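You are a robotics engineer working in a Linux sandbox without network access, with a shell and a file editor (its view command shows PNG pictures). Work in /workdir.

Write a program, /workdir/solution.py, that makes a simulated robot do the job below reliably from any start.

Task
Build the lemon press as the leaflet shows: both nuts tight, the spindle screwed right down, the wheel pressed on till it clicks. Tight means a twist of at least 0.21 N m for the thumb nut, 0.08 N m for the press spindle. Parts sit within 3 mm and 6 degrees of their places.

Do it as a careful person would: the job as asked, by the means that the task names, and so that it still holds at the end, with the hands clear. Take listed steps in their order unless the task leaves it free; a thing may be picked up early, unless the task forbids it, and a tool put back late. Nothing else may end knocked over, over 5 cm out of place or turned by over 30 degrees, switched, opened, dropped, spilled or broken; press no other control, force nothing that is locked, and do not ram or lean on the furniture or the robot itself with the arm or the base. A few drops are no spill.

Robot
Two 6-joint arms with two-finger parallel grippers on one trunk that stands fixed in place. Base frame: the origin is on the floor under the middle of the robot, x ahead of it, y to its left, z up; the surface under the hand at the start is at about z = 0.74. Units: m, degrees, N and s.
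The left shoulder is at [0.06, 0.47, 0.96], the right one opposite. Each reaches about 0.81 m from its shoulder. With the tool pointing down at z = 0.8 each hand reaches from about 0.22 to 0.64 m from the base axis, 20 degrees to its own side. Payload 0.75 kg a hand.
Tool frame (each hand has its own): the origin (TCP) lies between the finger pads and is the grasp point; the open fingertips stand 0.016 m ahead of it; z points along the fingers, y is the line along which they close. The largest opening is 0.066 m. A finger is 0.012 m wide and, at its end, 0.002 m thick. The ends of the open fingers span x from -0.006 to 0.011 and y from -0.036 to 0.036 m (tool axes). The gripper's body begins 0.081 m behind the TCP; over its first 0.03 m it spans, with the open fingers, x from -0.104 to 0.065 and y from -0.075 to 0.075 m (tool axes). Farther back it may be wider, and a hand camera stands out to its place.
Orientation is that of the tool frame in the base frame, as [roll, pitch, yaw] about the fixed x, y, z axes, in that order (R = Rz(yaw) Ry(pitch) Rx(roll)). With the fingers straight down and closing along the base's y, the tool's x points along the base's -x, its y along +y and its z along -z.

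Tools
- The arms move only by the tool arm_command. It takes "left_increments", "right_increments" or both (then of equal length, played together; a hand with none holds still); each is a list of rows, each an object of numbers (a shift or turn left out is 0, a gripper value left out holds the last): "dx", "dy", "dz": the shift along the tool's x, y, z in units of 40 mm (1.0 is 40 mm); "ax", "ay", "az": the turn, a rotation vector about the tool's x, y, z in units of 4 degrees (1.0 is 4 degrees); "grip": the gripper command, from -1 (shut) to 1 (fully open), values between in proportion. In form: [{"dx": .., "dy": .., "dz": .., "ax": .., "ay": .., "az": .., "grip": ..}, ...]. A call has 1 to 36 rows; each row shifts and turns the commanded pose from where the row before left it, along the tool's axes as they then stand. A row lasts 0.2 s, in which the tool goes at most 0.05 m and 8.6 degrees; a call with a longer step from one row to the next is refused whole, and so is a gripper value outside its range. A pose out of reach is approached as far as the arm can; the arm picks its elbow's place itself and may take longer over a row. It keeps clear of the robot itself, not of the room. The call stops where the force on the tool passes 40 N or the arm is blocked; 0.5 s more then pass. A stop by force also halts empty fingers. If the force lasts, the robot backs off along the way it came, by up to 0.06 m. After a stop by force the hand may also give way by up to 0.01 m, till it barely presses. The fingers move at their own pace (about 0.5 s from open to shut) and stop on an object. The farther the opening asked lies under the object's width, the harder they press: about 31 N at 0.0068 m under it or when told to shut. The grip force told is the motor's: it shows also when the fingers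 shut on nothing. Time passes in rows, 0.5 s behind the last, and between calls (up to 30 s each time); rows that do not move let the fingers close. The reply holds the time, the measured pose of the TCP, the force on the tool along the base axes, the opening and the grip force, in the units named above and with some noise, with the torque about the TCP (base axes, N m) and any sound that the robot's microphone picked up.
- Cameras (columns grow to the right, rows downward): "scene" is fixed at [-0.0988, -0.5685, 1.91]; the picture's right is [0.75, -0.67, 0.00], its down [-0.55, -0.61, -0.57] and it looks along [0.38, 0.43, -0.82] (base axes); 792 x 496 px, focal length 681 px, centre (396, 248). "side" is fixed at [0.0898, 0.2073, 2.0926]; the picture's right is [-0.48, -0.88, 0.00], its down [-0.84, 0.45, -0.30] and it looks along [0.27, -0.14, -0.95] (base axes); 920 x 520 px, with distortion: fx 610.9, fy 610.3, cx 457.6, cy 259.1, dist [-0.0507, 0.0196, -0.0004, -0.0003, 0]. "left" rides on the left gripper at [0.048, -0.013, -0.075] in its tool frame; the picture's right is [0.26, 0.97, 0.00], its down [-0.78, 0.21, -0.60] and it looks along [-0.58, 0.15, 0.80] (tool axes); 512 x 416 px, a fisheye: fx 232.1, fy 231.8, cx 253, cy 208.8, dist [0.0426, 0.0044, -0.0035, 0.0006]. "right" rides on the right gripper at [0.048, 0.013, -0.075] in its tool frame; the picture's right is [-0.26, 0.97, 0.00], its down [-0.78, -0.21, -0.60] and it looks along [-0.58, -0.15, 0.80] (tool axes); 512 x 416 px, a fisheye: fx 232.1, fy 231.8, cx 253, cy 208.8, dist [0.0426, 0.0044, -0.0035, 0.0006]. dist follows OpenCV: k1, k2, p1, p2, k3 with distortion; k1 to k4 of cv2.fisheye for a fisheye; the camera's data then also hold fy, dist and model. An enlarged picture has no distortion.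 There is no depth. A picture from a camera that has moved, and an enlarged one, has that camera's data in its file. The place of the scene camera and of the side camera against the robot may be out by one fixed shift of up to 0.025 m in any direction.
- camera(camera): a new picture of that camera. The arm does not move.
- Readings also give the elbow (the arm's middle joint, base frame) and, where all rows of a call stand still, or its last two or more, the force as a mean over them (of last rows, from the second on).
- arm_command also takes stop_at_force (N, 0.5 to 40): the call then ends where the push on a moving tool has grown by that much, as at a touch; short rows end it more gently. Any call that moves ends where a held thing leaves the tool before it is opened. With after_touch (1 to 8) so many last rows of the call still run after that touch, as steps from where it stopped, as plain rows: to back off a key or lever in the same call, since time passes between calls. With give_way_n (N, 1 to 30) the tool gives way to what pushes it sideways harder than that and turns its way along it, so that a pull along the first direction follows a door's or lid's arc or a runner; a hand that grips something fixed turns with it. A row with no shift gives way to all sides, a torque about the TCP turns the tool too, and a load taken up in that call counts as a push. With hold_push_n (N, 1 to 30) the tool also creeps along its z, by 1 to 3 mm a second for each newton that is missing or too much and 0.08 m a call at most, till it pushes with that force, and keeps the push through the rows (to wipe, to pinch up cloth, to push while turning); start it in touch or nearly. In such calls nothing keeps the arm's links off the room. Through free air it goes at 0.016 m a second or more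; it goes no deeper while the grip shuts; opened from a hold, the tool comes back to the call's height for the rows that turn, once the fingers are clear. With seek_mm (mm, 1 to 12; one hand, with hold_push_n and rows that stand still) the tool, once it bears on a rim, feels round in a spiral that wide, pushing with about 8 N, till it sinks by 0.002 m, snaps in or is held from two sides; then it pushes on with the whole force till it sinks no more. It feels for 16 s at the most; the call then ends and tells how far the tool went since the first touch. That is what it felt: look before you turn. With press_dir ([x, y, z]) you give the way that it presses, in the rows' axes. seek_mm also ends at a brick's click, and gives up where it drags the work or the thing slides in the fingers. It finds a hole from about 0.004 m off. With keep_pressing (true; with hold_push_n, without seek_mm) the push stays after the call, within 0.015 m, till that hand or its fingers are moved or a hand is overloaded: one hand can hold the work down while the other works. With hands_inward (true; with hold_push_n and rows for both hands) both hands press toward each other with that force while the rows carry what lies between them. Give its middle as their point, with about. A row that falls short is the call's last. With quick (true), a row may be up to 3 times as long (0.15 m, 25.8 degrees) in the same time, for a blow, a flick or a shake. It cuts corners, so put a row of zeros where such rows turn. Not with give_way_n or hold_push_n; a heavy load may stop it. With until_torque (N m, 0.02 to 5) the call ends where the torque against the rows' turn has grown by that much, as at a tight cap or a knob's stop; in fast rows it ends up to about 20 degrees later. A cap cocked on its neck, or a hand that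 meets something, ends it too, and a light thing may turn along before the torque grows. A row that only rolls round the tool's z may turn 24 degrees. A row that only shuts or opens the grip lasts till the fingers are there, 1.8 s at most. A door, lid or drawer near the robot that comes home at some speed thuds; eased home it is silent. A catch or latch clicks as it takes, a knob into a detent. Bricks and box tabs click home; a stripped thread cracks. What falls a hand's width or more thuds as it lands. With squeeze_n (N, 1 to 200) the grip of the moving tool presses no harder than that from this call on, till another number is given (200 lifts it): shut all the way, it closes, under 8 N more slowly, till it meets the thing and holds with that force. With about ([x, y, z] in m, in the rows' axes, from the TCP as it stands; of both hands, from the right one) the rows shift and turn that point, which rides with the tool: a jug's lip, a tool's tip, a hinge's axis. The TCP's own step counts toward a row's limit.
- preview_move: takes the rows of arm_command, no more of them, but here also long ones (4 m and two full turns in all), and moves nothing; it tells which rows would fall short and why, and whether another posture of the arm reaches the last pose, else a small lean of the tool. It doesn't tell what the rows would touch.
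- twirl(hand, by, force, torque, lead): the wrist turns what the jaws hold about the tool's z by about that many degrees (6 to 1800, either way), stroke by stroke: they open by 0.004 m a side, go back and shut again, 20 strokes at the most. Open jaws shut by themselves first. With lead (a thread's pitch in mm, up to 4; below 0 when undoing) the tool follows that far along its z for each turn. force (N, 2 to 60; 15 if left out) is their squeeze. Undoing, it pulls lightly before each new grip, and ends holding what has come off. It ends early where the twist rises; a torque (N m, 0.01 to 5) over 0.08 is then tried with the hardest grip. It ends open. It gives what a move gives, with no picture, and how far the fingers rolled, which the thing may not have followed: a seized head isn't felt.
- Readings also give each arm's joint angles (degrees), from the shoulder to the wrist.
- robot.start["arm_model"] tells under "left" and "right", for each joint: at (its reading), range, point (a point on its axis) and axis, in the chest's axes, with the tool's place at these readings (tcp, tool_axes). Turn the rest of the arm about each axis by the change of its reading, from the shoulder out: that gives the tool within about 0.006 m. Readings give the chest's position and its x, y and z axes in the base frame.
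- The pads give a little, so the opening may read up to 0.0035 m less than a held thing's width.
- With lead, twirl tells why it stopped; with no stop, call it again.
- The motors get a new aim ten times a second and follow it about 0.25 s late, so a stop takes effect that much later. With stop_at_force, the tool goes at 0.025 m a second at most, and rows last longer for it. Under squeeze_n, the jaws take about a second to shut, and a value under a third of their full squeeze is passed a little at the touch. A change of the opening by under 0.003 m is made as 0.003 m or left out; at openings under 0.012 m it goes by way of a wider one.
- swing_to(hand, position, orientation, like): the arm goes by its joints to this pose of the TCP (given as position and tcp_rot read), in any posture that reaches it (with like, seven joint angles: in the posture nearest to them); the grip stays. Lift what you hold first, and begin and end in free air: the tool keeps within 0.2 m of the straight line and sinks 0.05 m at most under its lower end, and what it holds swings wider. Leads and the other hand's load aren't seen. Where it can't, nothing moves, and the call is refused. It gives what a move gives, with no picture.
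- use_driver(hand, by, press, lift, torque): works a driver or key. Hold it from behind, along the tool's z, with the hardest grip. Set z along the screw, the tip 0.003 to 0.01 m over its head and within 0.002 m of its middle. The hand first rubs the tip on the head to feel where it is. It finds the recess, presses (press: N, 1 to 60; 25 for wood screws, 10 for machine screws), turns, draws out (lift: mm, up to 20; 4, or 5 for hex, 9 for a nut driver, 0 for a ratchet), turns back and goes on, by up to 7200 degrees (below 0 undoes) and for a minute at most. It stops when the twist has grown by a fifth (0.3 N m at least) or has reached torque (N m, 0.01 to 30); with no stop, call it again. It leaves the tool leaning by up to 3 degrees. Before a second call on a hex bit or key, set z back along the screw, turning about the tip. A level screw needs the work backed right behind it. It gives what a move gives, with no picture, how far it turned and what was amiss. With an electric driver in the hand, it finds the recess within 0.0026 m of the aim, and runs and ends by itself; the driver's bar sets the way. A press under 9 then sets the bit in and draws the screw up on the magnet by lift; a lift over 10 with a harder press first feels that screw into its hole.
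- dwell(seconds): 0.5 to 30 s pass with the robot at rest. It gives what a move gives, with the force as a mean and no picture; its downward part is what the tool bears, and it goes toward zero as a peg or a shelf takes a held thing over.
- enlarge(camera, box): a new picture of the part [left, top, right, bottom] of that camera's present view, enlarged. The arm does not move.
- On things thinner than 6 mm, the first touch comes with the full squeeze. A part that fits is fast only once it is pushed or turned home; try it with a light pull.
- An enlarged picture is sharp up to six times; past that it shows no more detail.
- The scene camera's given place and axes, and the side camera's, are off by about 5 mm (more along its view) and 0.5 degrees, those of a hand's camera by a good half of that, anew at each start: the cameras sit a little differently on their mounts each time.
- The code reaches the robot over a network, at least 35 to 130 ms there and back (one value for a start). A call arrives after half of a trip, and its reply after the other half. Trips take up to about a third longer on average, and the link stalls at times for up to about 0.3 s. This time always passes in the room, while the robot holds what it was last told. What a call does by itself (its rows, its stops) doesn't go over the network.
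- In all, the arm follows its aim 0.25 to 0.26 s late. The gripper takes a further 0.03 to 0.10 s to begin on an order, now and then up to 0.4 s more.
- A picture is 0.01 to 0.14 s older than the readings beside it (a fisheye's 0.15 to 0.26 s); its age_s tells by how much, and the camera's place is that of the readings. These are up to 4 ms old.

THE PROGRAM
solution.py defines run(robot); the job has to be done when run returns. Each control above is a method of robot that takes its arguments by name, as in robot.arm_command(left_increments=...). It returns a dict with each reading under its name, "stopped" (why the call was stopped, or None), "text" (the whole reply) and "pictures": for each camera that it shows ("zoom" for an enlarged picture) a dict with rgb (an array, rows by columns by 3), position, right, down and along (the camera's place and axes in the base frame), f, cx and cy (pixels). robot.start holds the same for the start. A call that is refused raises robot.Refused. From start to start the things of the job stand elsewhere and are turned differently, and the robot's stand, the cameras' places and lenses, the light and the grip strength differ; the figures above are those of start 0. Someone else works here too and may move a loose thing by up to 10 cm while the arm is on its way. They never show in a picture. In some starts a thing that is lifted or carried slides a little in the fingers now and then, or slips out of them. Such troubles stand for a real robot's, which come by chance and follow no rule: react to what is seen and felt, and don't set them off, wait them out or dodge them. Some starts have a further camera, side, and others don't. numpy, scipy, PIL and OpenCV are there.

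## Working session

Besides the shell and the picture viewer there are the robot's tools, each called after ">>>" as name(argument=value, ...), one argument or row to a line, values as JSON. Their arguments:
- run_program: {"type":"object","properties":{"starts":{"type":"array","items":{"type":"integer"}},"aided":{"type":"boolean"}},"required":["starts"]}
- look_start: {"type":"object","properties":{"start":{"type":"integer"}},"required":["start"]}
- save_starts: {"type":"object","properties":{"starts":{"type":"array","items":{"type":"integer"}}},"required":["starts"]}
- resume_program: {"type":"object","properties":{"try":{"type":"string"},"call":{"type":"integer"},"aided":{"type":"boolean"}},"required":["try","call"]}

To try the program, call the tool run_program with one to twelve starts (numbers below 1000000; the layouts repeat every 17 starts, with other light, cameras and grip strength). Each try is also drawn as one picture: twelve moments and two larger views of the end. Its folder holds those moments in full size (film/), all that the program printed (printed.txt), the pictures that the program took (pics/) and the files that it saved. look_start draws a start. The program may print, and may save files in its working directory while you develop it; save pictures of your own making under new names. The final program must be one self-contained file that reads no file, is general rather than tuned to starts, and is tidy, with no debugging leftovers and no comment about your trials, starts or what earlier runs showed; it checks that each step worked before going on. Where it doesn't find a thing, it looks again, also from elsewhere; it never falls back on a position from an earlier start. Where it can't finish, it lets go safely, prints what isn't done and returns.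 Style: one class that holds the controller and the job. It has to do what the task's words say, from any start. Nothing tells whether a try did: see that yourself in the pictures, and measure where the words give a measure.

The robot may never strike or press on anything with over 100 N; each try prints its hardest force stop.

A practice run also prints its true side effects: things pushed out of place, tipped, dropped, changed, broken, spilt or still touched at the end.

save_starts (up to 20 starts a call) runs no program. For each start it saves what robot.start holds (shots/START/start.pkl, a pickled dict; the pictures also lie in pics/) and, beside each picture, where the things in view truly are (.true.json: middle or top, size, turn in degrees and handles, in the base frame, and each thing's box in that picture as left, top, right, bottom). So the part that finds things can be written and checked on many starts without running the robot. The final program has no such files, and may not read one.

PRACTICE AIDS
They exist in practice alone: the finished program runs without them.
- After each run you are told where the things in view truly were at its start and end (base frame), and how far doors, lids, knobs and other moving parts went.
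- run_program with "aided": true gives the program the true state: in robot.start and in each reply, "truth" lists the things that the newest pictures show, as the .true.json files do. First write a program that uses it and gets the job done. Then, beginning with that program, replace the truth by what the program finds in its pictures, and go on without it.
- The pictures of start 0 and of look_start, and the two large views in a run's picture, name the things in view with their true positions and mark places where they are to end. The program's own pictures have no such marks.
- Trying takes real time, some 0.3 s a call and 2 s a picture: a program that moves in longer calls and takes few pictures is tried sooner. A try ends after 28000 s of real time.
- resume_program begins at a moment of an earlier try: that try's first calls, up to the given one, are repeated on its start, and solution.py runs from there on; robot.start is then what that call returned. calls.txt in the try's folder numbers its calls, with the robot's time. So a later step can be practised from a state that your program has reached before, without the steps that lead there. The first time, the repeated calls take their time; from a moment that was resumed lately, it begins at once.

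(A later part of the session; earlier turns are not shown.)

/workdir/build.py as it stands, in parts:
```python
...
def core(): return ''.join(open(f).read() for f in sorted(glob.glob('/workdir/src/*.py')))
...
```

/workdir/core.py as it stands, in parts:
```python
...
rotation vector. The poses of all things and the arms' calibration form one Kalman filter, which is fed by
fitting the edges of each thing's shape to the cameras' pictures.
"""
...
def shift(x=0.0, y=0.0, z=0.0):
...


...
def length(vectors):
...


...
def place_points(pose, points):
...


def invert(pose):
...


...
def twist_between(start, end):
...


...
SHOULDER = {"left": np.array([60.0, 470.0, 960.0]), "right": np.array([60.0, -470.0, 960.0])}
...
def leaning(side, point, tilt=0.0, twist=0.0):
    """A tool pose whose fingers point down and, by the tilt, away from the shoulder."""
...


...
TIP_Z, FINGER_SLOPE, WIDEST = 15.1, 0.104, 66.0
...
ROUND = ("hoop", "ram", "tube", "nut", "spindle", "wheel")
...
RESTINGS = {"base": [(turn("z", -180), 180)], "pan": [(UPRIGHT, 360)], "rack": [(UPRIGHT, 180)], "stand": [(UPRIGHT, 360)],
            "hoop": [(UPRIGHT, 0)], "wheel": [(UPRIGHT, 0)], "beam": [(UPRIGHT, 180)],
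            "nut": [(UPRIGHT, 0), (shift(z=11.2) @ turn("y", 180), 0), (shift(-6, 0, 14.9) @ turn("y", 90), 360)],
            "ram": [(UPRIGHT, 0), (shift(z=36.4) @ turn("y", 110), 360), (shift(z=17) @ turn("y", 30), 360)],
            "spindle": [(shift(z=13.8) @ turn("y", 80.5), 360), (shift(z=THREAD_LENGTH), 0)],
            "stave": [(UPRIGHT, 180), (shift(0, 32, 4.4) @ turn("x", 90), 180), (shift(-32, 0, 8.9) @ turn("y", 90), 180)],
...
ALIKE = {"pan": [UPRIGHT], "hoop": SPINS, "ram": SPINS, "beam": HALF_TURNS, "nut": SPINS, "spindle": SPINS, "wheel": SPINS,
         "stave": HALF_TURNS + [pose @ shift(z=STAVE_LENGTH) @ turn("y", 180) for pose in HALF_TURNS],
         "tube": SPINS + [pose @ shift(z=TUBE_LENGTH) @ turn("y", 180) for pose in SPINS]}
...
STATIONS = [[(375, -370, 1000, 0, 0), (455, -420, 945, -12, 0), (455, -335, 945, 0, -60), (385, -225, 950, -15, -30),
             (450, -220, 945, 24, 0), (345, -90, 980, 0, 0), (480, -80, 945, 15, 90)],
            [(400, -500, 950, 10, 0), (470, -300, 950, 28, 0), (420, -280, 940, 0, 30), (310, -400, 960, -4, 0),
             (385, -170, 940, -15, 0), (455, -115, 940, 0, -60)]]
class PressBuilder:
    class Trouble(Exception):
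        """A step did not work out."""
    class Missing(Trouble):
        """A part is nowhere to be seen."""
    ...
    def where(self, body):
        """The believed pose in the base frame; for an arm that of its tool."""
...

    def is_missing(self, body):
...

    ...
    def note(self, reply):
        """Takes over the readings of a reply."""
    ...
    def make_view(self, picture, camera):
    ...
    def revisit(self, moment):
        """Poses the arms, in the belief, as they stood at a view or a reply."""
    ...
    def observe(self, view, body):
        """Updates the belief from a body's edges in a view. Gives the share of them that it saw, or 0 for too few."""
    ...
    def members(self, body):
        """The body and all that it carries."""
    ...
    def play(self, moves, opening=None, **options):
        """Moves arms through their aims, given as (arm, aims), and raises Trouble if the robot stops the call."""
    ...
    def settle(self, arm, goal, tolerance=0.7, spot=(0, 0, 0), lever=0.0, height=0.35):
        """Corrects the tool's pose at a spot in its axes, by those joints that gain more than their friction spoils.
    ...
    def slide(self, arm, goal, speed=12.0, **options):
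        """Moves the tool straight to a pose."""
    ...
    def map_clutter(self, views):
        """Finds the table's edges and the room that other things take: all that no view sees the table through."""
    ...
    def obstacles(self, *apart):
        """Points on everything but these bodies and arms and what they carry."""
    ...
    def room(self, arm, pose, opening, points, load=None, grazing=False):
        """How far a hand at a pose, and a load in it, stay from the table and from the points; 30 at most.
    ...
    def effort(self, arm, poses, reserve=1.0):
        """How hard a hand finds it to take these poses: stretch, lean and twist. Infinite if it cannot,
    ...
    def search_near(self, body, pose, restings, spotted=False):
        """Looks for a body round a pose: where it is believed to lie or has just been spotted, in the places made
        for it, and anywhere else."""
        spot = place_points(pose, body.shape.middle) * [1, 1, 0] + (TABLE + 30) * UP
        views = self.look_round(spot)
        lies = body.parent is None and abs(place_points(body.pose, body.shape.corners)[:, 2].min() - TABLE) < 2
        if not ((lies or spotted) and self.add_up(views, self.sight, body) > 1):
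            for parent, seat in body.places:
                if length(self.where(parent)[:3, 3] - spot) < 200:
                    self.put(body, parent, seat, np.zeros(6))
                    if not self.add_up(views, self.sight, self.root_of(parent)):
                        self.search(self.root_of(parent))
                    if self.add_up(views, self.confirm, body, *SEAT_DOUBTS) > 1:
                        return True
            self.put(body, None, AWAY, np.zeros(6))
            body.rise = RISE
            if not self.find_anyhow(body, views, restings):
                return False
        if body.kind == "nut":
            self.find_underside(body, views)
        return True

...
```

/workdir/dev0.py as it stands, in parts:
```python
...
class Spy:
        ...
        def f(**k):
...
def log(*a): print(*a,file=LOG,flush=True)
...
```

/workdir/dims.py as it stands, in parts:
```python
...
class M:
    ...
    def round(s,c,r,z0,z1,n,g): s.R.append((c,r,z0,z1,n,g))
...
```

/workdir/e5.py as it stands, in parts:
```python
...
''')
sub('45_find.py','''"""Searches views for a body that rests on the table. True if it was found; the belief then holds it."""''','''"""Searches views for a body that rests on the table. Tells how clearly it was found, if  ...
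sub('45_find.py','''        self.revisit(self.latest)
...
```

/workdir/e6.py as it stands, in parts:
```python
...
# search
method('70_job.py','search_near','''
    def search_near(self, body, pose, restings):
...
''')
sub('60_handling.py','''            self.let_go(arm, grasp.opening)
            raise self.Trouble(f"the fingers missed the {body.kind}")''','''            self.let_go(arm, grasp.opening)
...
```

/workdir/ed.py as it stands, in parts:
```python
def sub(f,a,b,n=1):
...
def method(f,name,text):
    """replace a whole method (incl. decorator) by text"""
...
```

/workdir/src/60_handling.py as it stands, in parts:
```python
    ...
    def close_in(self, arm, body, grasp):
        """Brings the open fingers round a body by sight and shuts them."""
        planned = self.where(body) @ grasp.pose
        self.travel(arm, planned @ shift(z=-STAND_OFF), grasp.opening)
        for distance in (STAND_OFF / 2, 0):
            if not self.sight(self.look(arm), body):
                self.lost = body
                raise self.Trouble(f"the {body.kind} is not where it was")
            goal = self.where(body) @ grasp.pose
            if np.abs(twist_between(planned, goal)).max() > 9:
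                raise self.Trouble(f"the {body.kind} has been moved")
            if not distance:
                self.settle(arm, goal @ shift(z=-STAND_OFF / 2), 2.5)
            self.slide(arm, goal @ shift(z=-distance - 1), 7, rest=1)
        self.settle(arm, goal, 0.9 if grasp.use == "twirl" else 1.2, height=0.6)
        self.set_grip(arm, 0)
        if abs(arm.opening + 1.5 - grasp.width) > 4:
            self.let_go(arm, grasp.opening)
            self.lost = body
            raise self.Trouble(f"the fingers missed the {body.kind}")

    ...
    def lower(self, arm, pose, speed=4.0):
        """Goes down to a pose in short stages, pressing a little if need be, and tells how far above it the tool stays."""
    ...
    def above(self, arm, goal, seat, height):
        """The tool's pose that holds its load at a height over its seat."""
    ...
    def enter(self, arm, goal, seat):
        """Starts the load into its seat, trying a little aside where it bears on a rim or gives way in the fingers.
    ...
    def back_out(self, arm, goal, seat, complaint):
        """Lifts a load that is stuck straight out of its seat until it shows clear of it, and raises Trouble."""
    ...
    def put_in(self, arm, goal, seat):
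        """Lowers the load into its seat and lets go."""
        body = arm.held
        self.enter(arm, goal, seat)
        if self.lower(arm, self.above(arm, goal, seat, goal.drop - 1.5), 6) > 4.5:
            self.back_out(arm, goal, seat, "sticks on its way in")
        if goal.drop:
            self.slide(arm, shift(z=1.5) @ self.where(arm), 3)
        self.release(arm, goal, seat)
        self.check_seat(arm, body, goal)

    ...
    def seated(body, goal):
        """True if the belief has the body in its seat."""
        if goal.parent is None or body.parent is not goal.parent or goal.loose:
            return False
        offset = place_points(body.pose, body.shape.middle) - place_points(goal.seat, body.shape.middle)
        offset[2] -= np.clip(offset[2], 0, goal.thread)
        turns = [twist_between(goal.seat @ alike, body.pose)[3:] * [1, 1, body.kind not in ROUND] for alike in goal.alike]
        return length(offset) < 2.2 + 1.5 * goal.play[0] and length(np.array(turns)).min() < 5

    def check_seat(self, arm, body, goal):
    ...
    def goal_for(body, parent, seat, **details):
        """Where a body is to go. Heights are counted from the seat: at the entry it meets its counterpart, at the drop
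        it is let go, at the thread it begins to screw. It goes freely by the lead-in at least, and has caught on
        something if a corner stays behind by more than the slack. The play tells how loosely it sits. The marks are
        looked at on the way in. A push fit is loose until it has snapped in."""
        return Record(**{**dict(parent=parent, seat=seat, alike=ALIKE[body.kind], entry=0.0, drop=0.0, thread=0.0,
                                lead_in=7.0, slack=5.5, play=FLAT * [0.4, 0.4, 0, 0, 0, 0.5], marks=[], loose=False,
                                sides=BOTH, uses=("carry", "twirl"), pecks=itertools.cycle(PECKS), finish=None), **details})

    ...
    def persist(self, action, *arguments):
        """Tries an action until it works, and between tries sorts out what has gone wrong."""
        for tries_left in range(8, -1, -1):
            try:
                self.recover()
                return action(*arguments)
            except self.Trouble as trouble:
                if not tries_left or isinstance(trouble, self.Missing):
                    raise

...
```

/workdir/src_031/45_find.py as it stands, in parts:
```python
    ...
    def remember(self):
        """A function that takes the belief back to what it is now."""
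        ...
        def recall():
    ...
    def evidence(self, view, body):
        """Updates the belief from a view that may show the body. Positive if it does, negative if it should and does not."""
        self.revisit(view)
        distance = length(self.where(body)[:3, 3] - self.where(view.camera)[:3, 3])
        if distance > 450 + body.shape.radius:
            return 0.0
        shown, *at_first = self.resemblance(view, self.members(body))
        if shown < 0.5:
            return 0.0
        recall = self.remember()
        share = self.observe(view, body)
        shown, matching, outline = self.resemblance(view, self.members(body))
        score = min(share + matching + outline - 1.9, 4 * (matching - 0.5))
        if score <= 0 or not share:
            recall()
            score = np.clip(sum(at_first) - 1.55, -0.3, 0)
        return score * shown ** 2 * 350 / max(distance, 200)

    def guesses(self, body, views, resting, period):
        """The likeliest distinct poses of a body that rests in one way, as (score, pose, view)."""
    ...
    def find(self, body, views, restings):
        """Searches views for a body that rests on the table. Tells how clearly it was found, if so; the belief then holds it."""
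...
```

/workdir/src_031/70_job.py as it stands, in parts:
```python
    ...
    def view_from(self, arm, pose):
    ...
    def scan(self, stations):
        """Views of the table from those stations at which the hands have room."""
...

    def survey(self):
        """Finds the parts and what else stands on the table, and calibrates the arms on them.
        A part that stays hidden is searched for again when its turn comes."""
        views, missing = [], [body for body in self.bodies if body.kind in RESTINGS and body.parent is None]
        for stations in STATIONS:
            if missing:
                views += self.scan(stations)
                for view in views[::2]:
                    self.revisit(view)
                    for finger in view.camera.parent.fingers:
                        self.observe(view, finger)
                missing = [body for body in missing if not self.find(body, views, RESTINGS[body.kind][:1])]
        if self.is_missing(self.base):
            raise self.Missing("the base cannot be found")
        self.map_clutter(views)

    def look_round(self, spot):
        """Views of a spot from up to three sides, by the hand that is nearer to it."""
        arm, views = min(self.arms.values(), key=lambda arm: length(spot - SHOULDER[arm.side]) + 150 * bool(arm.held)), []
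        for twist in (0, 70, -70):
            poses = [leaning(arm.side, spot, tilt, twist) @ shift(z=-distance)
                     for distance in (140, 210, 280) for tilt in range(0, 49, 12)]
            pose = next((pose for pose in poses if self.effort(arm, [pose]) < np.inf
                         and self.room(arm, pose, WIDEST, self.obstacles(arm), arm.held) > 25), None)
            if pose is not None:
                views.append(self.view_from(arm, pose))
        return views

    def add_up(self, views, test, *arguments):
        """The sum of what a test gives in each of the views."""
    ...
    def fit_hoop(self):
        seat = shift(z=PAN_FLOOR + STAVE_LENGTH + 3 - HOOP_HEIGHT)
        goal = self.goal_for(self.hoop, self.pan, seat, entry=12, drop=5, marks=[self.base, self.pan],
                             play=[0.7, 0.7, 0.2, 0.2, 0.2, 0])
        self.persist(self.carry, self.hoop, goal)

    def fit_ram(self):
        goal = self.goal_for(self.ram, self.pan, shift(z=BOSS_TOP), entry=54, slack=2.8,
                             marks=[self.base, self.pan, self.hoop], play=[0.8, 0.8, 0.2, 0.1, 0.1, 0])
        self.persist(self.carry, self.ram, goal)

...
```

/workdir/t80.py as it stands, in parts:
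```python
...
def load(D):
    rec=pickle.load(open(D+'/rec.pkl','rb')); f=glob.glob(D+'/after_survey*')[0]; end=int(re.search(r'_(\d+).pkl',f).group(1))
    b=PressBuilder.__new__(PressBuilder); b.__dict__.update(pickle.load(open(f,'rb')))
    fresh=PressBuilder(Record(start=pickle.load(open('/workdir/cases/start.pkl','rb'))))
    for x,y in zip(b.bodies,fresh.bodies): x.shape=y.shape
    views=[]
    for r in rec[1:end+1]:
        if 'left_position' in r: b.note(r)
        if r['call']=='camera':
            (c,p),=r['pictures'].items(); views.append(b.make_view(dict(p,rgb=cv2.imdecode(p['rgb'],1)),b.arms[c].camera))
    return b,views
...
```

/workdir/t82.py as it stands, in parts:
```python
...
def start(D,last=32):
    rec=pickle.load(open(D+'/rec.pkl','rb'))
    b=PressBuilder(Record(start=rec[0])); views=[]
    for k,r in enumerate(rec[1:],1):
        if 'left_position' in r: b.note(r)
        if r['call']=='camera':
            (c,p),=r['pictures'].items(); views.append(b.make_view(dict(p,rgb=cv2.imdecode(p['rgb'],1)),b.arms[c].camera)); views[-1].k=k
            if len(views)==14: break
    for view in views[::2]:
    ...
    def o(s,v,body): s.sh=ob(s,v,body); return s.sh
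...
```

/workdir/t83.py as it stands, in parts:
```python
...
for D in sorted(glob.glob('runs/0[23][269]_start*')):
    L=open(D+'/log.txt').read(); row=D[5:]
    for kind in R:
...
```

```bash
cd /workdir; export OMP_NUM_THREADS=1; cp -r src src_032; cat > e1.py <<'E'
from ed import *
sub('45_find.py','''        """Updates the belief from a view that may show the body. Positive if it does, negative if it should and does not."""
        self.revisit(view)
        distance = length(self.where(body)[:3, 3] - self.where(view.camera)[:3, 3])
''','''        """Updates the belief from a view that may show the body. Positive if it does, negative if it should and does not.
        The farther a fit lies from where it was expected, the clearer it has to be to be believed."""
        self.revisit(view)
        expected = place_points(invert(self.where(view.camera)), self.where(body)[:3, 3])
        distance = length(expected)
''')
sub('45_find.py','''            score = np.clip(sum(at_first) - 1.55, -0.3, 0)
''','''            score = np.clip(sum(at_first) - 1.55, -0.3, 0)
        elif score < min(0.45, length(place_points(self.where(view.camera), expected) - self.where(body)[:3, 3]) / 60):
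            recall()
''')
method('70_job.py','survey','''    def survey(self):
        """Finds the parts and what else stands on the table, and calibrates the arms on them. If many are missed, the
        calibration is in doubt and begins anew. A part that stays hidden is searched for again when its turn comes."""
        parts = [body for body in self.bodies if body.kind in RESTINGS and body.parent is None]
        views, missing, forget = [], parts, self.remember()
        for stations in STATIONS:
            if missing:
                views = self.scan(stations) + views
                if len(missing) > 2:
                    forget()
                    missing = parts
                    for view in views[::2]:
                        self.revisit(view)
                        for finger in view.camera.parent.fingers:
                            self.observe(view, finger)
                missing = [body for body in missing if not self.find(body, views, RESTINGS[body.kind][:1])]
        if self.is_missing(self.base):
            raise self.Missing("the base cannot be found")
        self.map_clutter(views)
''')
method('70_job.py','look_round','''    def look_round(self, spot):
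        """Views of a spot from up to three sides, by the nearest hand that has room there."""
        points, views = self.obstacles(*self.arms.values()), []
        for arm in sorted(self.arms.values(), key=lambda arm: length(spot - SHOULDER[arm.side]) + 150 * bool(arm.held)):
            for twist in () if views else (0, 70, -70):
                poses = [leaning(arm.side, spot, tilt, twist) @ shift(z=-distance)
                         for distance in (140, 210, 280) for tilt in range(0, 49, 12)]
                pose = next((pose for pose in poses if self.effort(arm, [pose]) < np.inf
                             and self.room(arm, pose, WIDEST, points, arm.held) > 25), None)
                if pose is not None:
                    views.append(self.view_from(arm, pose))
        return views
''')
sub('60_handling.py','''        """Lowers the load into its seat and lets go."""
        body = arm.held
        self.enter(arm, goal, seat)
        if self.lower(arm, self.above(arm, goal, seat, goal.drop - 1.5), 6) > 4.5:
            self.back_out(arm, goal, seat, "sticks on its way in")
        if goal.drop:
            self.slide(arm, shift(z=1.5) @ self.where(arm), 3)
''','''        """Lowers the load into its seat and lets go. One that its seat does not centre is eased off and centred first."""
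        body = arm.held
        self.enter(arm, goal, seat)
        lag = self.lower(arm, self.above(arm, goal, seat, goal.drop - 1.5), 6)
        if lag > 4.5:
            self.back_out(arm, goal, seat, "sticks on its way in")
        if goal.drop:
            eased = self.above(arm, goal, seat, goal.drop + min(lag, 2))
            self.slide(arm, eased, 3)
            self.settle(arm, eased, 0.7, body.pose[:3, 3], height=0.6)
''')
sub('60_handling.py','''        return length(offset) < 2.2 + 1.5 * goal.play[0] and length(np.array(turns)).min() < 5
''','''        return length(offset[:2]) < goal.leeway and length(offset) < 2.2 + 1.5 * goal.play[0] and length(np.array(turns)).min() < 5
''')
sub('60_handling.py','''        turns = [twist_between(goal.seat @ alike, body.pose)[3:] * [1, 1, body.kind not in ROUND] for alike in goal.alike]
        return length(offset[:2]) < goal.leeway and length(offset) < 2.2 + 1.5 * goal.play[0] and length(np.array(turns)).min() < 5
''','''        turns = [length(twist_between(goal.seat @ alike, body.pose)[3:] * [1, 1, body.kind not in ROUND]) for alike in goal.alike]
        return length(offset[:2]) < goal.leeway and length(offset) < 2.2 + 1.5 * goal.play[0] and min(turns) < 5
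''')
sub('60_handling.py','''            self.lost = body
            raise self.Trouble(f"the {body.kind} is not where it was put")
''','''            self.lost, goal.leeway = body, goal.leeway + 0.2
            raise self.Trouble(f"the {body.kind} is not where it was put")
''')
sub('60_handling.py','''        something if a corner stays behind by more than the slack. The play tells how loosely it sits. The marks are
        looked at on the way in. A push fit is loose until it has snapped in."""
        return Record(**{**dict(parent=parent, seat=seat, alike=ALIKE[body.kind], entry=0.0, drop=0.0, thread=0.0,
''','''        something if a corner stays behind by more than the slack. The play tells how loosely it sits, the leeway how
        far aside it may be left. The marks are looked at on the way in. A push fit is loose until it has snapped in."""
        return Record(**{**dict(parent=parent, seat=seat, alike=ALIKE[body.kind], entry=0.0, drop=0.0, thread=0.0, leeway=3.0,
''')
sub('70_job.py','entry=12, drop=5, marks','entry=12, drop=5, leeway=2.0, marks')
sub('70_job.py','entry=54, slack=2.8,','entry=54, drop=1, slack=2.8, leeway=2.0,')
sub('70_job.py','''        except self.Trouble as trouble:
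            print(f"Stopped because''','''        except (self.Trouble, ValueError, cv2.error) as trouble:
            print(f"Stopped because''')
E
python3 e1.py; cat src/47_tumbled.py | sed -n 1,130p; awk 'length>130{print FILENAME": "FNR}' src/*.py
```

```text
    # ----------------------------------------------------------------------------------- finding what has fallen

    def novelty(self, view, body):
        """Maps for each of a body's colours how far a pixel speaks for it (1) or against it (-1).
        A colour tells little where a known thing, the clutter or a wide surface explains it as well."""
        def odds(colour):
            return self.colour_map(view, colour) / (1.02 - self.colour_map(view, colour))

        self.revisit(view)
        known, covered, cluttered = np.zeros((3, *view.image.shape[:2]), np.float32)
        others = [other for other in self.bodies if other.kind in RESTINGS and other is not body]
        for colour in COLOURS:
            outline = cv2.dilate(self.silhouette(view, others, [colour]), np.ones((7, 7)))
            known, covered = np.maximum(known, outline * odds(colour)), np.maximum(covered, outline)
        pixels = self.project(view.picture, place_points(invert(self.where(view.camera)), self.clutter))
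        cluttered[tuple(np.int32(pixels[self.in_frame(view.picture, pixels)]).T[::-1])] = 0.7
        cluttered, maps = cv2.morphologyEx(cluttered, cv2.MORPH_CLOSE, np.ones((25, 25))), {}
        for colour in set(body.shape.colours):
            wide = cv2.morphologyEx(cv2.blur(odds(colour), (9, 9)), cv2.MORPH_OPEN,
                                    np.ones((int(7 * body.shape.half.min()),) * 2))
            chance = odds(colour) / (odds(colour) + np.max([known, cluttered * odds(colour), 2 * wide], axis=0) + 1)
            vote = np.maximum(2 * chance - 1, 0.4 * covered - 1) * (1 - self.colour_map(view, "dark"))
            maps[colour] = cv2.GaussianBlur(vote, (0, 0), 1.2)
        return Record(picture=view.picture, camera=Record(kind="camera", parent=None, pose=self.where(view.camera)), maps=maps)

    def hot_spots(self, body, novelties, count):
        """The points on or over the table at which the views agree most that the body's colours are new,
        rather low ones and those near where it last was."""
        grid = np.stack(np.meshgrid(np.arange(self.front, 800, 5), np.arange(-700, self.left_edge, 5), indexing="ij"), axis=-1)
        heights, layers = np.arange(5, 150, 12), []
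        for height in heights:
            points = np.dstack([grid, np.full(grid.shape[:2], TABLE + height)])
            votes = sum(self.layer(seen, points, np.max(list(seen.maps.values()), axis=0), 0)
                        * (length(points - seen.camera.pose[:3, 3]) < 450) for seen in novelties)
            layers.append(cv2.GaussianBlur(np.float32(np.maximum(0, votes) ** 2), (0, 0), body.shape.radius / 20)
                          * (1 - height / 250))
        heat = np.max(layers, axis=0) * (cKDTree(self.clutter[:, :2]).query(grid)[0] > 18)
        if body.last_seen is not None:
            heat /= 1 + (length(grid - body.last_seen[:2, 3]) / 250) ** 2
        for _ in range(count):
            peak = np.unravel_index(heat.argmax(), heat.shape)
            heat[length(grid - grid[peak]) < body.shape.radius + 10] = 0
            yield np.r_[grid[peak], TABLE + heights[np.argmax(layers, axis=0)[peak]]]

    def likeness(self, body, novelties):
        """A function that tells how well the body, with its middle at each of some points and turned by each of some
        rotations, explains the new colours. It rather lies low, and not under the table."""
        shape = body.shape
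        picks = spread_out(shape.skin, 90)
        points, normals, colours = shape.skin[picks] - shape.middle, shape.normals[picks], shape.colours[picks]

        def scores(middles, rotations):
            places, total = points @ rotations.transpose(0, 2, 1) + middles[:, None], 0
            for seen in novelties:
                toward = seen.camera.pose[:3, 3] - middles
                facing = np.maximum(0, np.einsum("nij,ni->nj", rotations, unit(toward)) @ normals.T) * (length(toward[0]) < 450)
                for colour, votes in seen.maps.items():
                    total += np.sum(self.layer(seen, places[:, colours == colour], votes, 0)
                                    * facing[:, colours == colour], axis=1)
            height = places[..., 2].min(axis=1) - TABLE
            return 4 * total / len(picks) + np.minimum(0.05 * height, -0.002 * height)
        return scores

    @staticmethod
    def evolve(body, likeness, spot, resting):
        """Keeps the best of ever closer random trials near a spot and near one way to rest.
        Gives the best score, its pose, and the same pose levelled down onto the table."""
        def rotations(trials):
            tilts, spins = Rotation.from_rotvec(trials[:, 3:] * [1, 1, 0]), Rotation.from_rotvec(trials[:, 3:] * UP)
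            return (tilts * spins).as_matrix() @ resting[:3, :3]

        scatter, radius = np.random.default_rng(0).normal, body.shape.radius
        trials = np.r_[spot, 0, 0, 0] + scatter(0, [0.4 * radius, 0.4 * radius, 8, 0.25, 0.25, 9], (1200, 6))
        for step in np.geomspace(0.25, 0.02, 13):
            scores = likeness(trials[:, :3], rotations(trials)) - 0.4 * length(trials[:, 3:5]) ** 2
            trials = trials[np.argsort(-scores)[:20]]
            trials = np.vstack([trials, trials.repeat(10, axis=0) + scatter(0, step * np.repeat([0.7 * radius, 1], 3), (200, 6))])
        pose = shift(*trials[0, :3])
        pose[:3, :3] = rotations(trials)[0]
        level = on_table(*trials[0, :2], trials[0, 5] / RADIAN) @ shift(*-place_points(resting, body.shape.middle)[:2]) @ resting
        return scores.max(), pose @ shift(*-body.shape.middle), level

    def edge_support(self, body, views, pose, spread):
        """Fits a body to the views from about a pose, and tells how well its edges then show."""
        recall = self.remember()
        for scale in (1, 0.5):
            recall()
            self.put(body, None, pose, scale * np.array(spread))
            support = 0
            for view in views:
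                self.revisit(view)
                if length(self.where(view.camera)[:3, 3] - place_points(pose, body.shape.middle)) < 450:
                    support += max(self.observe(view, body) - 0.5, -0.15) * self.resemblance(view, [body])[0]
            pose = body.pose
        return support

    def find_anyhow(self, body, views, restings):
        """Searches views for a body that rests on the table or, failing that, lies on or leans against other things."""
        recall, score = self.remember(), self.find(body, views, restings)
        if score > 0.9 or len(self.members(body)) > 1:
            return score > 0
        best, best_total, middle = self.remember(), 0, body.shape.middle
        trials = [(body.pose, FLAT * 2, 0.2)] if score else []
        recall()
        novelties = [self.novelty(view, body) for view in views]
        likeness, clutter = self.likeness(body, novelties), cKDTree(self.clutter[:, :2])
        props = cKDTree(self.obstacles(body, *self.arms.values())[len(self.clutter):])
        guesses = [self.evolve(body, likeness, spot, resting)
                   for spot in self.hot_spots(body, novelties, 4) for resting, _ in restings]
        guesses = [guess for guess in guesses if guess[0] > 0.3 and clutter.query(place_points(guess[1], middle)[:2])[0] > 18]
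        for _, pose, level in sorted(guesses, key=lambda guess: -guess[0])[:4]:
            trials.append((level, FLAT * 4, 0.2))
            if props.query(place_points(pose, body.shape.skin))[0].min() < 8:
                trials += [(pose, [4, 4, 6, 6, 6, 6], 0), (pose, [1.5, 1.5, 1, 2, 2, 2], 0)]
        for pose, spread, bonus in trials:
            edges = self.edge_support(body, views, pose, spread)
            colours = likeness(place_points(body.pose, middle)[None], body.pose[None, :3, :3])[0]
            if edges > 0.1 and colours > 0.25 and edges + colours + bonus > best_total:
                best, best_total = self.remember(), edges + colours + bonus
            recall()
        best()
        if best_total and body is self.pan:
            self.find_spout(views)
        self.revisit(self.latest)
        return score + best_total > 0
```

```bash
cd /workdir; export OMP_NUM_THREADS=1; cat > e2.py <<'E'
from ed import *
sub('60_handling.py','length(offset[:2]) < goal.leeway and ','')
sub('60_handling.py','self.lost, goal.leeway = body, goal.leeway + 0.2','self.lost = body')
sub('60_handling.py','''The play tells how loosely it sits, the leeway how
        far aside it may be left. The marks are looked at on the way in.''','''The play tells how loosely it sits. The marks are
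        looked at on the way in.''')
sub('60_handling.py',' thread=0.0, leeway=3.0,',' thread=0.0,')
sub('70_job.py','drop=5, leeway=2.0, marks','drop=5, marks')
sub('70_job.py',' slack=2.8, leeway=2.0,',' slack=2.8,')
sub('47_tumbled.py','if score > 0.9 or len(self.members(body)) > 1:','if score > 0.9 or len(self.members(body)) > 1 or not views:')
sub('70_job.py','''        views = self.look_round(spot)
''','''        views = self.look_round(spot)
        if not views:
            return False
''')
E
python3 e2.py; awk 'length>130{print FILENAME": "FNR}' src/*.py; diff -r src_032 src; python3 build.py
cat > t84.py <<'E'
# survey offline: errors against those of the run
import sys,glob,pickle,re,types,numpy as np,cv2,core,time
from core import *
import t82
np.set_printoptions(precision=1,suppress=True,linewidth=200)
m=types.ModuleType('old'); m.__dict__.update(core.__dict__); sys.modules['old']=m
for D in sys.argv[1:]:
    t=time.time(); b,views=t82.start(D); o=PressBuilder.__new__(PressBuilder); o.__dict__.update(pickle.load(open(glob.glob(D+'/after_survey*')[0],'rb')))
    sc=[round(float(b.find(x,views,RESTINGS[x.kind][:1])),1) for x in b.bodies if x.kind in RESTINGS and x.parent is None]
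    old=[round(float(x),1) for x in re.findall(r'find \w+ -> (\S+)',open(D+'/log.txt').read())[:11]]
    d=[length((b.where(x)-o.where(y))[:2,3]) for x,y in zip(b.bodies,o.bodies) if x.kind in RESTINGS and x.parent is None]
    print(D[5:],'new',sc,'\n      old',old,'\n      moved',np.array(d),*[(a.errors-c.errors)[:6] for a,c in zip(b.arms.values(),o.arms.values())],round(time.time()-t),flush=True)
E
(python3 t84.py runs/032_start138 runs/032_start13{0,1,2,3} > o1.txt 2>&1 &); (python3 t84.py runs/026_start106 runs/032_start13{4,5,6,7} > o2.txt 2>&1 &); sleep 400; cat o1.txt o2.txt
```

```text
diff -r src_032/45_find.py src/45_find.py
146c146,147
<         """Updates the belief from a view that may show the body. Positive if it does, negative if it should and does not."""
---
>         """Updates the belief from a view that may show the body. Positive if it does, negative if it should and does not.
>         The farther a fit lies from where it was expected, the clearer it has to be to be believed."""
148c149,150
<         distance = length(self.where(body)[:3, 3] - self.where(view.camera)[:3, 3])
---
>         expected = place_points(invert(self.where(view.camera)), self.where(body)[:3, 3])
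>         distance = length(expected)
160a163,164
>         elif score < min(0.45, length(place_points(self.where(view.camera), expected) - self.where(body)[:3, 3]) / 60):
>             recall()
diff -r src_032/47_tumbled.py src/47_tumbled.py
101c101
<         if score > 0.9 or len(self.members(body)) > 1:
---
>         if score > 0.9 or len(self.members(body)) > 1 or not views:
diff -r src_032/60_handling.py src/60_handling.py
185c185
<         """Lowers the load into its seat and lets go."""
---
>         """Lowers the load into its seat and lets go. One that its seat does not centre is eased off and centred first."""
188c188,189
<         if self.lower(arm, self.above(arm, goal, seat, goal.drop - 1.5), 6) > 4.5:
---
>         lag = self.lower(arm, self.above(arm, goal, seat, goal.drop - 1.5), 6)
>         if lag > 4.5:
191c192,194
<             self.slide(arm, shift(z=1.5) @ self.where(arm), 3)
---
>             eased = self.above(arm, goal, seat, goal.drop + min(lag, 2))
>             self.slide(arm, eased, 3)
>             self.settle(arm, eased, 0.7, body.pose[:3, 3], height=0.6)
207,208c210,211
<         turns = [twist_between(goal.seat @ alike, body.pose)[3:] * [1, 1, body.kind not in ROUND] for alike in goal.alike]
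<         return length(offset) < 2.2 + 1.5 * goal.play[0] and length(np.array(turns)).min() < 5
---
>         turns = [length(twist_between(goal.seat @ alike, body.pose)[3:] * [1, 1, body.kind not in ROUND]) for alike in goal.alike]
>         return length(offset) < 2.2 + 1.5 * goal.play[0] and min(turns) < 5
diff -r src_032/70_job.py src/70_job.py
17,19c17,20
<         """Finds the parts and what else stands on the table, and calibrates the arms on them.
<         A part that stays hidden is searched for again when its turn comes."""
<         views, missing = [], [body for body in self.bodies if body.kind in RESTINGS and body.parent is None]
---
>         """Finds the parts and what else stands on the table, and calibrates the arms on them. If many are missed, the
>         calibration is in doubt and begins anew. A part that stays hidden is searched for again when its turn comes."""
>         parts = [body for body in self.bodies if body.kind in RESTINGS and body.parent is None]
>         views, missing, forget = [], parts, self.remember()
22,26c23,30
<                 views += self.scan(stations)
<                 for view in views[::2]:
<                     self.revisit(view)
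<                     for finger in view.camera.parent.fingers:
<                         self.observe(view, finger)
---
>                 views = self.scan(stations) + views
>                 if len(missing) > 2:
>                     forget()
>                     missing = parts
>                     for view in views[::2]:
>                         self.revisit(view)
>                         for finger in view.camera.parent.fingers:
>                             self.observe(view, finger)
33,41c37,46
<         """Views of a spot from up to three sides, by the hand that is nearer to it."""
<         arm, views = min(self.arms.values(), key=lambda arm: length(spot - SHOULDER[arm.side]) + 150 * bool(arm.held)), []
<         for twist in (0, 70, -70):
<             poses = [leaning(arm.side, spot, tilt, twist) @ shift(z=-distance)
<                      for distance in (140, 210, 280) for tilt in range(0, 49, 12)]
<             pose = next((pose for pose in poses if self.effort(arm, [pose]) < np.inf
<                          and self.room(arm, pose, WIDEST, self.obstacles(arm), arm.held) > 25), None)
<             if pose is not None:
<                 views.append(self.view_from(arm, pose))
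---
>         """Views of a spot from up to three sides, by the nearest hand that has room there."""
>         points, views = self.obstacles(*self.arms.values()), []
>         for arm in sorted(self.arms.values(), key=lambda arm: length(spot - SHOULDER[arm.side]) + 150 * bool(arm.held)):
>             for twist in () if views else (0, 70, -70):
>                 poses = [leaning(arm.side, spot, tilt, twist) @ shift(z=-distance)
>                          for distance in (140, 210, 280) for tilt in range(0, 49, 12)]
>                 pose = next((pose for pose in poses if self.effort(arm, [pose]) < np.inf
>                              and self.room(arm, pose, WIDEST, points, arm.held) > 25), None)
>                 if pose is not None:
>                     views.append(self.view_from(arm, pose))
68a74,75
>         if not views:
>             return False
229c236
<         goal = self.goal_for(self.ram, self.pan, shift(z=BOSS_TOP), entry=54, slack=2.8,
---
>         goal = self.goal_for(self.ram, self.pan, shift(z=BOSS_TOP), entry=54, drop=1, slack=2.8,
326c333
<         except self.Trouble as trouble:
---
>         except (self.Trouble, ValueError, cv2.error) as trouble:
032_start138 new [2.5, 2.9, 1.9, 2.1, 3.8, 2.7, 3.4, 1.8, 1.8, 3.9, 3.1] 
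      old [2.4, 2.9, 0.0, 0.0, 0.0, 0.0, 3.3, 1.6, 0.0, 2.8, 1.6] 
      moved [ 39.2  20.8 428.5 631.2 557.9 535.5  29.7  36.7 711.8  63.6 122.3] [-3.7 -0.1 -0.1 -0.   0.1  0. ] [ 7.1 -0.9 -0.2 -9.6 -5.2  4.7] 100
032_start130 new [2.7, 3.6, 1.8, 1.5, 3.0, 2.1, 2.6, 2.6, 1.8, 2.6, 2.3] 
      old [2.8, 3.6, 1.8, 1.5, 3.0, 2.1, 2.6, 2.6, 1.8, 2.6, 2.3] 
      moved [0. 0. 0. 0. 0. 0. 0. 0. 0. 0. 0.] [0. 0. 0. 0. 0. 0.] [0. 0. 0. 0. 0. 0.] 92
032_start131 new [2.4, 3.0, 2.4, 1.3, 3.8, 1.8, 2.8, 2.4, 2.7, 3.9, 3.0] 
      old [2.4, 3.0, 2.4, 1.3, 3.8, 1.8, 2.8, 2.4, 2.7, 3.9, 3.0] 
      moved [0. 0. 0. 0. 0. 0. 0. 0. 0. 0. 0.] [0. 0. 0. 0. 0. 0.] [0. 0. 0. 0. 0. 0.] 77
032_start132 new [3.7, 3.2, 2.1, 2.2, 4.1, 1.8, 3.2, 3.1, 1.9, 4.3, 3.1] 
      old [3.7, 3.2, 2.1, 2.2, 4.1, 1.8, 3.2, 3.1, 1.9, 4.3, 3.1] 
      moved [0. 0. 0. 0. 0. 0. 0. 0. 0. 0. 0.] [0. 0. 0. 0. 0. 0.] [0. 0. 0. 0. 0. 0.] 85
026_start106 new [3.2, 2.9, 2.2, 1.8, 3.2, 2.6, 2.5, 2.6, 2.7, 3.5, 2.3] 
      old [3.2, 0.0, 2.2, 1.8, 3.1, 2.6, 2.5, 2.6, 2.7, 3.5, 2.5] 
      moved [3.7 3.2 2.3 2.6 2.3 2.3 3.7 3.8 2.2 3.  1.9] [-0.2 -0.1 -0.2  0.   0.1 -0. ] [ 0.2 -0.1 -0.1  0.   0.2  0.1] 97
032_start134 new [2.4, 3.1, 2.9, 0.3, 4.0, 1.5, 4.4, 2.5, 2.9, 3.5, 3.5] 
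      old [2.4, 3.1, 2.9, 0.3, 4.0, 1.5, 4.4, 2.5, 2.9, 3.5, 3.5] 
      moved [0. 0. 0. 0. 0. 0. 0. 0. 0. 0. 0.] [0. 0. 0. 0. 0. 0.] [0. 0. 0. 0. 0. 0.] 82
032_start135 new [3.4, 2.5, 1.7, 2.1, 4.4, 2.5, 3.8, 2.3, 0.8, 3.7, 3.3] 
      old [3.4, 2.5, 1.6, 2.1, 4.4, 2.5, 3.8, 2.3, 0.9, 3.7, 3.3] 
      moved [0.1 0.  0.  0.  0.  0.  0.  0.4 0.2 0.  0. ] [ 0.  0.  0.  0. -0.  0.] [ 0.  0. -0.  0.  0.  0.] 89
032_start136 new [2.3, 3.7, 1.5, 1.4, 2.8, 2.5, 3.2, 2.7, 3.4, 3.1, 2.8] 
      old [2.2, 3.7, 1.5, 1.4, 2.8, 2.5, 3.2, 2.7, 3.4, 3.1, 2.8] 
      moved [0. 0. 0. 0. 0. 0. 0. 0. 0. 0. 0.] [0. 0. 0. 0. 0. 0.] [0. 0. 0. 0. 0. 0.] 79
```

```bash
cd /workdir; export OMP_NUM_THREADS=1; cat > t85.py <<'E'
import sys,types,pickle,numpy as np,cv2
src=open('core.py').read().replace("elif score < min(0.45,","elif 0 and score < min(0.45,")
m=types.ModuleType('c2'); exec(src,m.__dict__)
rec=pickle.load(open('runs/032_start138/rec.pkl','rb')); b=m.PressBuilder(m.Record(start=rec[0])); K=[0]
def scan(stations):
    views=[]; end=32 if K[0]==0 else 58
    for r in rec[K[0]+1:end+1]:
        if 'left_position' in r: b.note(r)
        if r['call']=='camera':
            (c,p),=r['pictures'].items(); views.append(b.make_view(dict(p,rgb=cv2.imdecode(p['rgb'],1)),b.arms[c].camera))
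    K[0]=end; return views
b.scan=scan; f=b.find
def find(x,*a): r=f(x,*a); print(x.kind,round(float(r),1),end=' ',flush=True); return r
b.find=find; b.survey(); print(b.front,b.left_edge)
E
(python3 t85.py > o3.txt 2>&1 &); awk '/===== fit_nuts/,0' runs/032_start131/log.txt | grep -v -E "travel|stroke" | cut -c1-150 | tail -70; sed -n 287,308p src/20_shapes.py
```

```text
  [613] set_grip L ->  open 28.6 
 [615] confirm nut -> True [ 0.2 -0.3  0.3 -0.1  0.2 -0. ] [0.94, [0.94, 0.88, 0.85]] 
[615] plan nut -> <left cost 0.18 tilt 0/0 twirl>  
[617] confirm nut -> True [ 0.1 -0.  -4.7  1.4 -0.1 -0. ] [0.73, [0.72, 0.76, 0.0], 0.98, [0.75, 0.82, 0.0]] 
[617] confirm base -> True [ 0.2 -0.2  0.5  0.  -0.  -0. ] [0.69, [0.71, 0.79, 0.6], 0.69] 
[617] confirm beam -> True [-0.2  0.   0.   0.2  0.1 -0.1] [0.94, [0.87, 0.9, 0.3]] 
[617 t1021]> start_thread L . [-93.    0.  123.8  90.    0.    0. ]
[619 t1027]> search nut
 [619 t1027]> look_round [334.6 105.4 770. ]
 [626] confirm base -> True [ 0.2 -0.2 -0.1  0.   0.  -0.1] [0.88, [0.76, 0.85, 0.49]] 
 [626] confirm base -> True [-0.4  0.1  0.8  0.  -0.  -0.1] [0.71, [0.93, 0.73, 0.67], 0.71] cpu0.7
 [626] confirm base -> True [-0.5  0.2  0.7  0.  -0.   0.1] [0.88, [0.82, 0.66, 0.54]] 
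 [626] confirm nut -> False [0. 0. 0. 0. 0. 0.] [0.0, 0.53] 
 [626] confirm nut -> False [0. 0. 0. 0. 0. 0.] [0.0, 0.5] 
 [626] confirm nut -> False [0. 0. 0. 0. 0. 0.] [0.0, 0.0] 
 [626] find nut -> 0.00 [    0.     0. -5000.     0.     0.     0.] cpu5.0
 [626] find_anyhow nut -> True [302.3  61.3 762.9 145.   56.7 -19.5] cpu15.9
[626 t1042]> set_aside nut .
 [626 t1042]> nudge nut
  [631] settle L -> None miss [ 0.6 -0.2  0.3] n4 
 TROUBLE set_aside the nut lies out of the hands' reach
[632 t1088]> search nut
 [632 t1088]> look_round [297.3  62.4 770. ]
 [638] confirm base -> True [-0.1 -0.7  0.9  0.  -0.  -0. ] [0.79, [0.91, 0.67, 0.6]] 
 [638] confirm base -> True [-0.2 -0.1  0.3 -0.   0.   0. ] [0.99, [0.89, 0.7, 0.51]] 
 [638] confirm base -> True [-0.2 -0.2 -0.2 -0.1  0.   0. ] [0.94, [0.82, 0.85, 0.35]] 
 [638] confirm nut -> False [0. 0. 0. 0. 0. 0.] [0.0, 0.0] 
 [638] confirm nut -> False [0. 0. 0. 0. 0. 0.] [0.0, 0.0] 
 [638] confirm nut -> False [0. 0. 0. 0. 0. 0.] [0.0, 0.0] 
 [638] find nut -> 0.00 [    0.     0. -5000.     0.     0.     0.] cpu3.3
 [638] find_anyhow nut -> True [300.9  55.  768.5  99.9  13.1 -56.3] cpu14.2
[638 t1103]> set_aside nut .
 [638 t1103]> nudge nut
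  [640] settle L -> None miss [-0.2  0.2  0.4] n1 
 TROUBLE set_aside the nut lies out of the hands' reach
[641 t1141]> search nut
 [641 t1141]> look_round [295.9  54.9 770. ]
 [647] confirm base -> True [-0.3 -0.4 -0.1 -0.1  0.  -0. ] [0.84, [0.83, 0.73, 0.27]] 
 [647] confirm base -> True [-0.1  0.4  0.6  0.   0.  -0.1] [1.0, [0.86, 0.72, 0.53]] 
 [647] confirm base -> True [-0.3 -0.2 -0.2 -0.1  0.   0.1] [0.91, [0.79, 0.84, 0.33]] 
 [647] confirm nut -> False [0. 0. 0. 0. 0. 0.] [0.0, 0.0] 
 [647] confirm nut -> False [0. 0. 0. 0. 0. 0.] [0.0, 0.0] 
 [647] confirm nut -> False [0. 0. 0. 0. 0. 0.] [0.0, 0.0] 
 [647] find nut -> 0.00 [    0.     0. -5000.     0.     0.     0.] cpu1.1
 [647] find_anyhow nut -> False [    0.     0. -5000.     0.     0.     0.] cpu10.5
 [677] find nut -> 0.00 [    0.     0. -5000.     0.     0.     0.] cpu10.8
 [677] find_anyhow nut -> False [    0.     0. -5000.     0.     0.     0.] cpu27.6
 [703] find nut -> 0.00 [    0.     0. -5000.     0.     0.     0.] cpu7.7
 [703] find_anyhow nut -> False [    0.     0. -5000.     0.     0.     0.] cpu20.7
 TROUBLE search the nut cannot be found
Traceback (most recent call last):
  File "solution.py", line 2434, in run
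    elif isinstance(name,str): getattr(b,name)()
                               ~~~~~~~~~~~~~~~^^
  File "solution.py", line 2269, in fit_nuts
    self.persist(self.carry, nut, goal)
    ~~~~~~~~~~~~^^^^^^^^^^^^^^^^^^^^^^^
  File "solution.py", line 1890, in persist
    self.recover()
    ~~~~~~~~~~~~^^
  File "solution.py", line 1921, in recover
    self.search(self.lost)
    ~~~~~~~~~~~^^^^^^^^^^^
  File "solution.py", line 2388, in g
    try: r=f(s,*a,**k)
           ~^^^^^^^^^^
  File "solution.py", line 2116, in search
    raise self.Missing(f"the {body.kind} cannot be found")
<run_path>.PressBuilder.Missing: the nut cannot be found

ROUND = ("hoop", "ram", "tube", "nut", "spindle", "wheel")

# The ways in which each thing can rest on the table, each with the turn after which it looks the same.
UPRIGHT = np.eye(4)
RESTINGS = {"base": [(turn("z", -180), 180)], "pan": [(UPRIGHT, 360)], "rack": [(UPRIGHT, 180)], "stand": [(UPRIGHT, 360)],
            "hoop": [(UPRIGHT, 0)], "wheel": [(UPRIGHT, 0)], "beam": [(UPRIGHT, 180)],
            "nut": [(UPRIGHT, 0), (shift(z=11.2) @ turn("y", 180), 0), (shift(-6, 0, 14.9) @ turn("y", 90), 360)],
            "ram": [(UPRIGHT, 0), (shift(z=36.4) @ turn("y", 110), 360), (shift(z=17) @ turn("y", 30), 360)],
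            "spindle": [(shift(z=13.8) @ turn("y", 80.5), 360), (shift(z=THREAD_LENGTH), 0)],
            "stave": [(UPRIGHT, 180), (shift(0, 32, 4.4) @ turn("x", 90), 180), (shift(-32, 0, 8.9) @ turn("y", 90), 180)],
            "tube": [(UPRIGHT, 0), (shift(-46, 0, 9) @ turn("y", 90), 180)]}

# The looks of each material: mean and spread of log(red / green), log(blue / green) and log(green), less the table's.
COLOURS = {"table": [((0, 0, -0.05), (0.04, 0.04, 0.3))],
           "green": [((-0.17, -0.29, -0.45), (0.13, 0.08, 0.35))],
           "brown": [((0.42, -0.2, -0.85), (0.12, 0.09, 0.35))],
           "wood": [((0.46, -0.42, -0.55), (0.14, 0.11, 0.5))],
           "cream": [((0.2, -0.14, 0.25), (0.07, 0.08, 0.25))],
           "steel": [((0.13, -0.08, -0.35), (0.09, 0.075, 0.55)), ((0.06, -0.04, -0.85), (0.07, 0.06, 0.25))],
           "brass": [((0.33, -0.8, -0.4), (0.13, 0.27, 0.7)), ((0.22, -0.4, -0.7), (0.09, 0.15, 0.4))],
           "gleaming brass": [((0.33, -0.8, -0.4), (0.13, 0.27, 0.7)), ((0.19, -0.3, 0.45), (0.07, 0.22, 0.2))],
           "red": [((1.0, -0.17, -0.85), (0.28, 0.18, 0.45))]}
```

```bash
cd /workdir; export OMP_NUM_THREADS=1; python3 show.py 032_start131 621-626 634-638 643-647 -n 3 -s 0.8; cat o3.txt
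```

```text
(no output)
```

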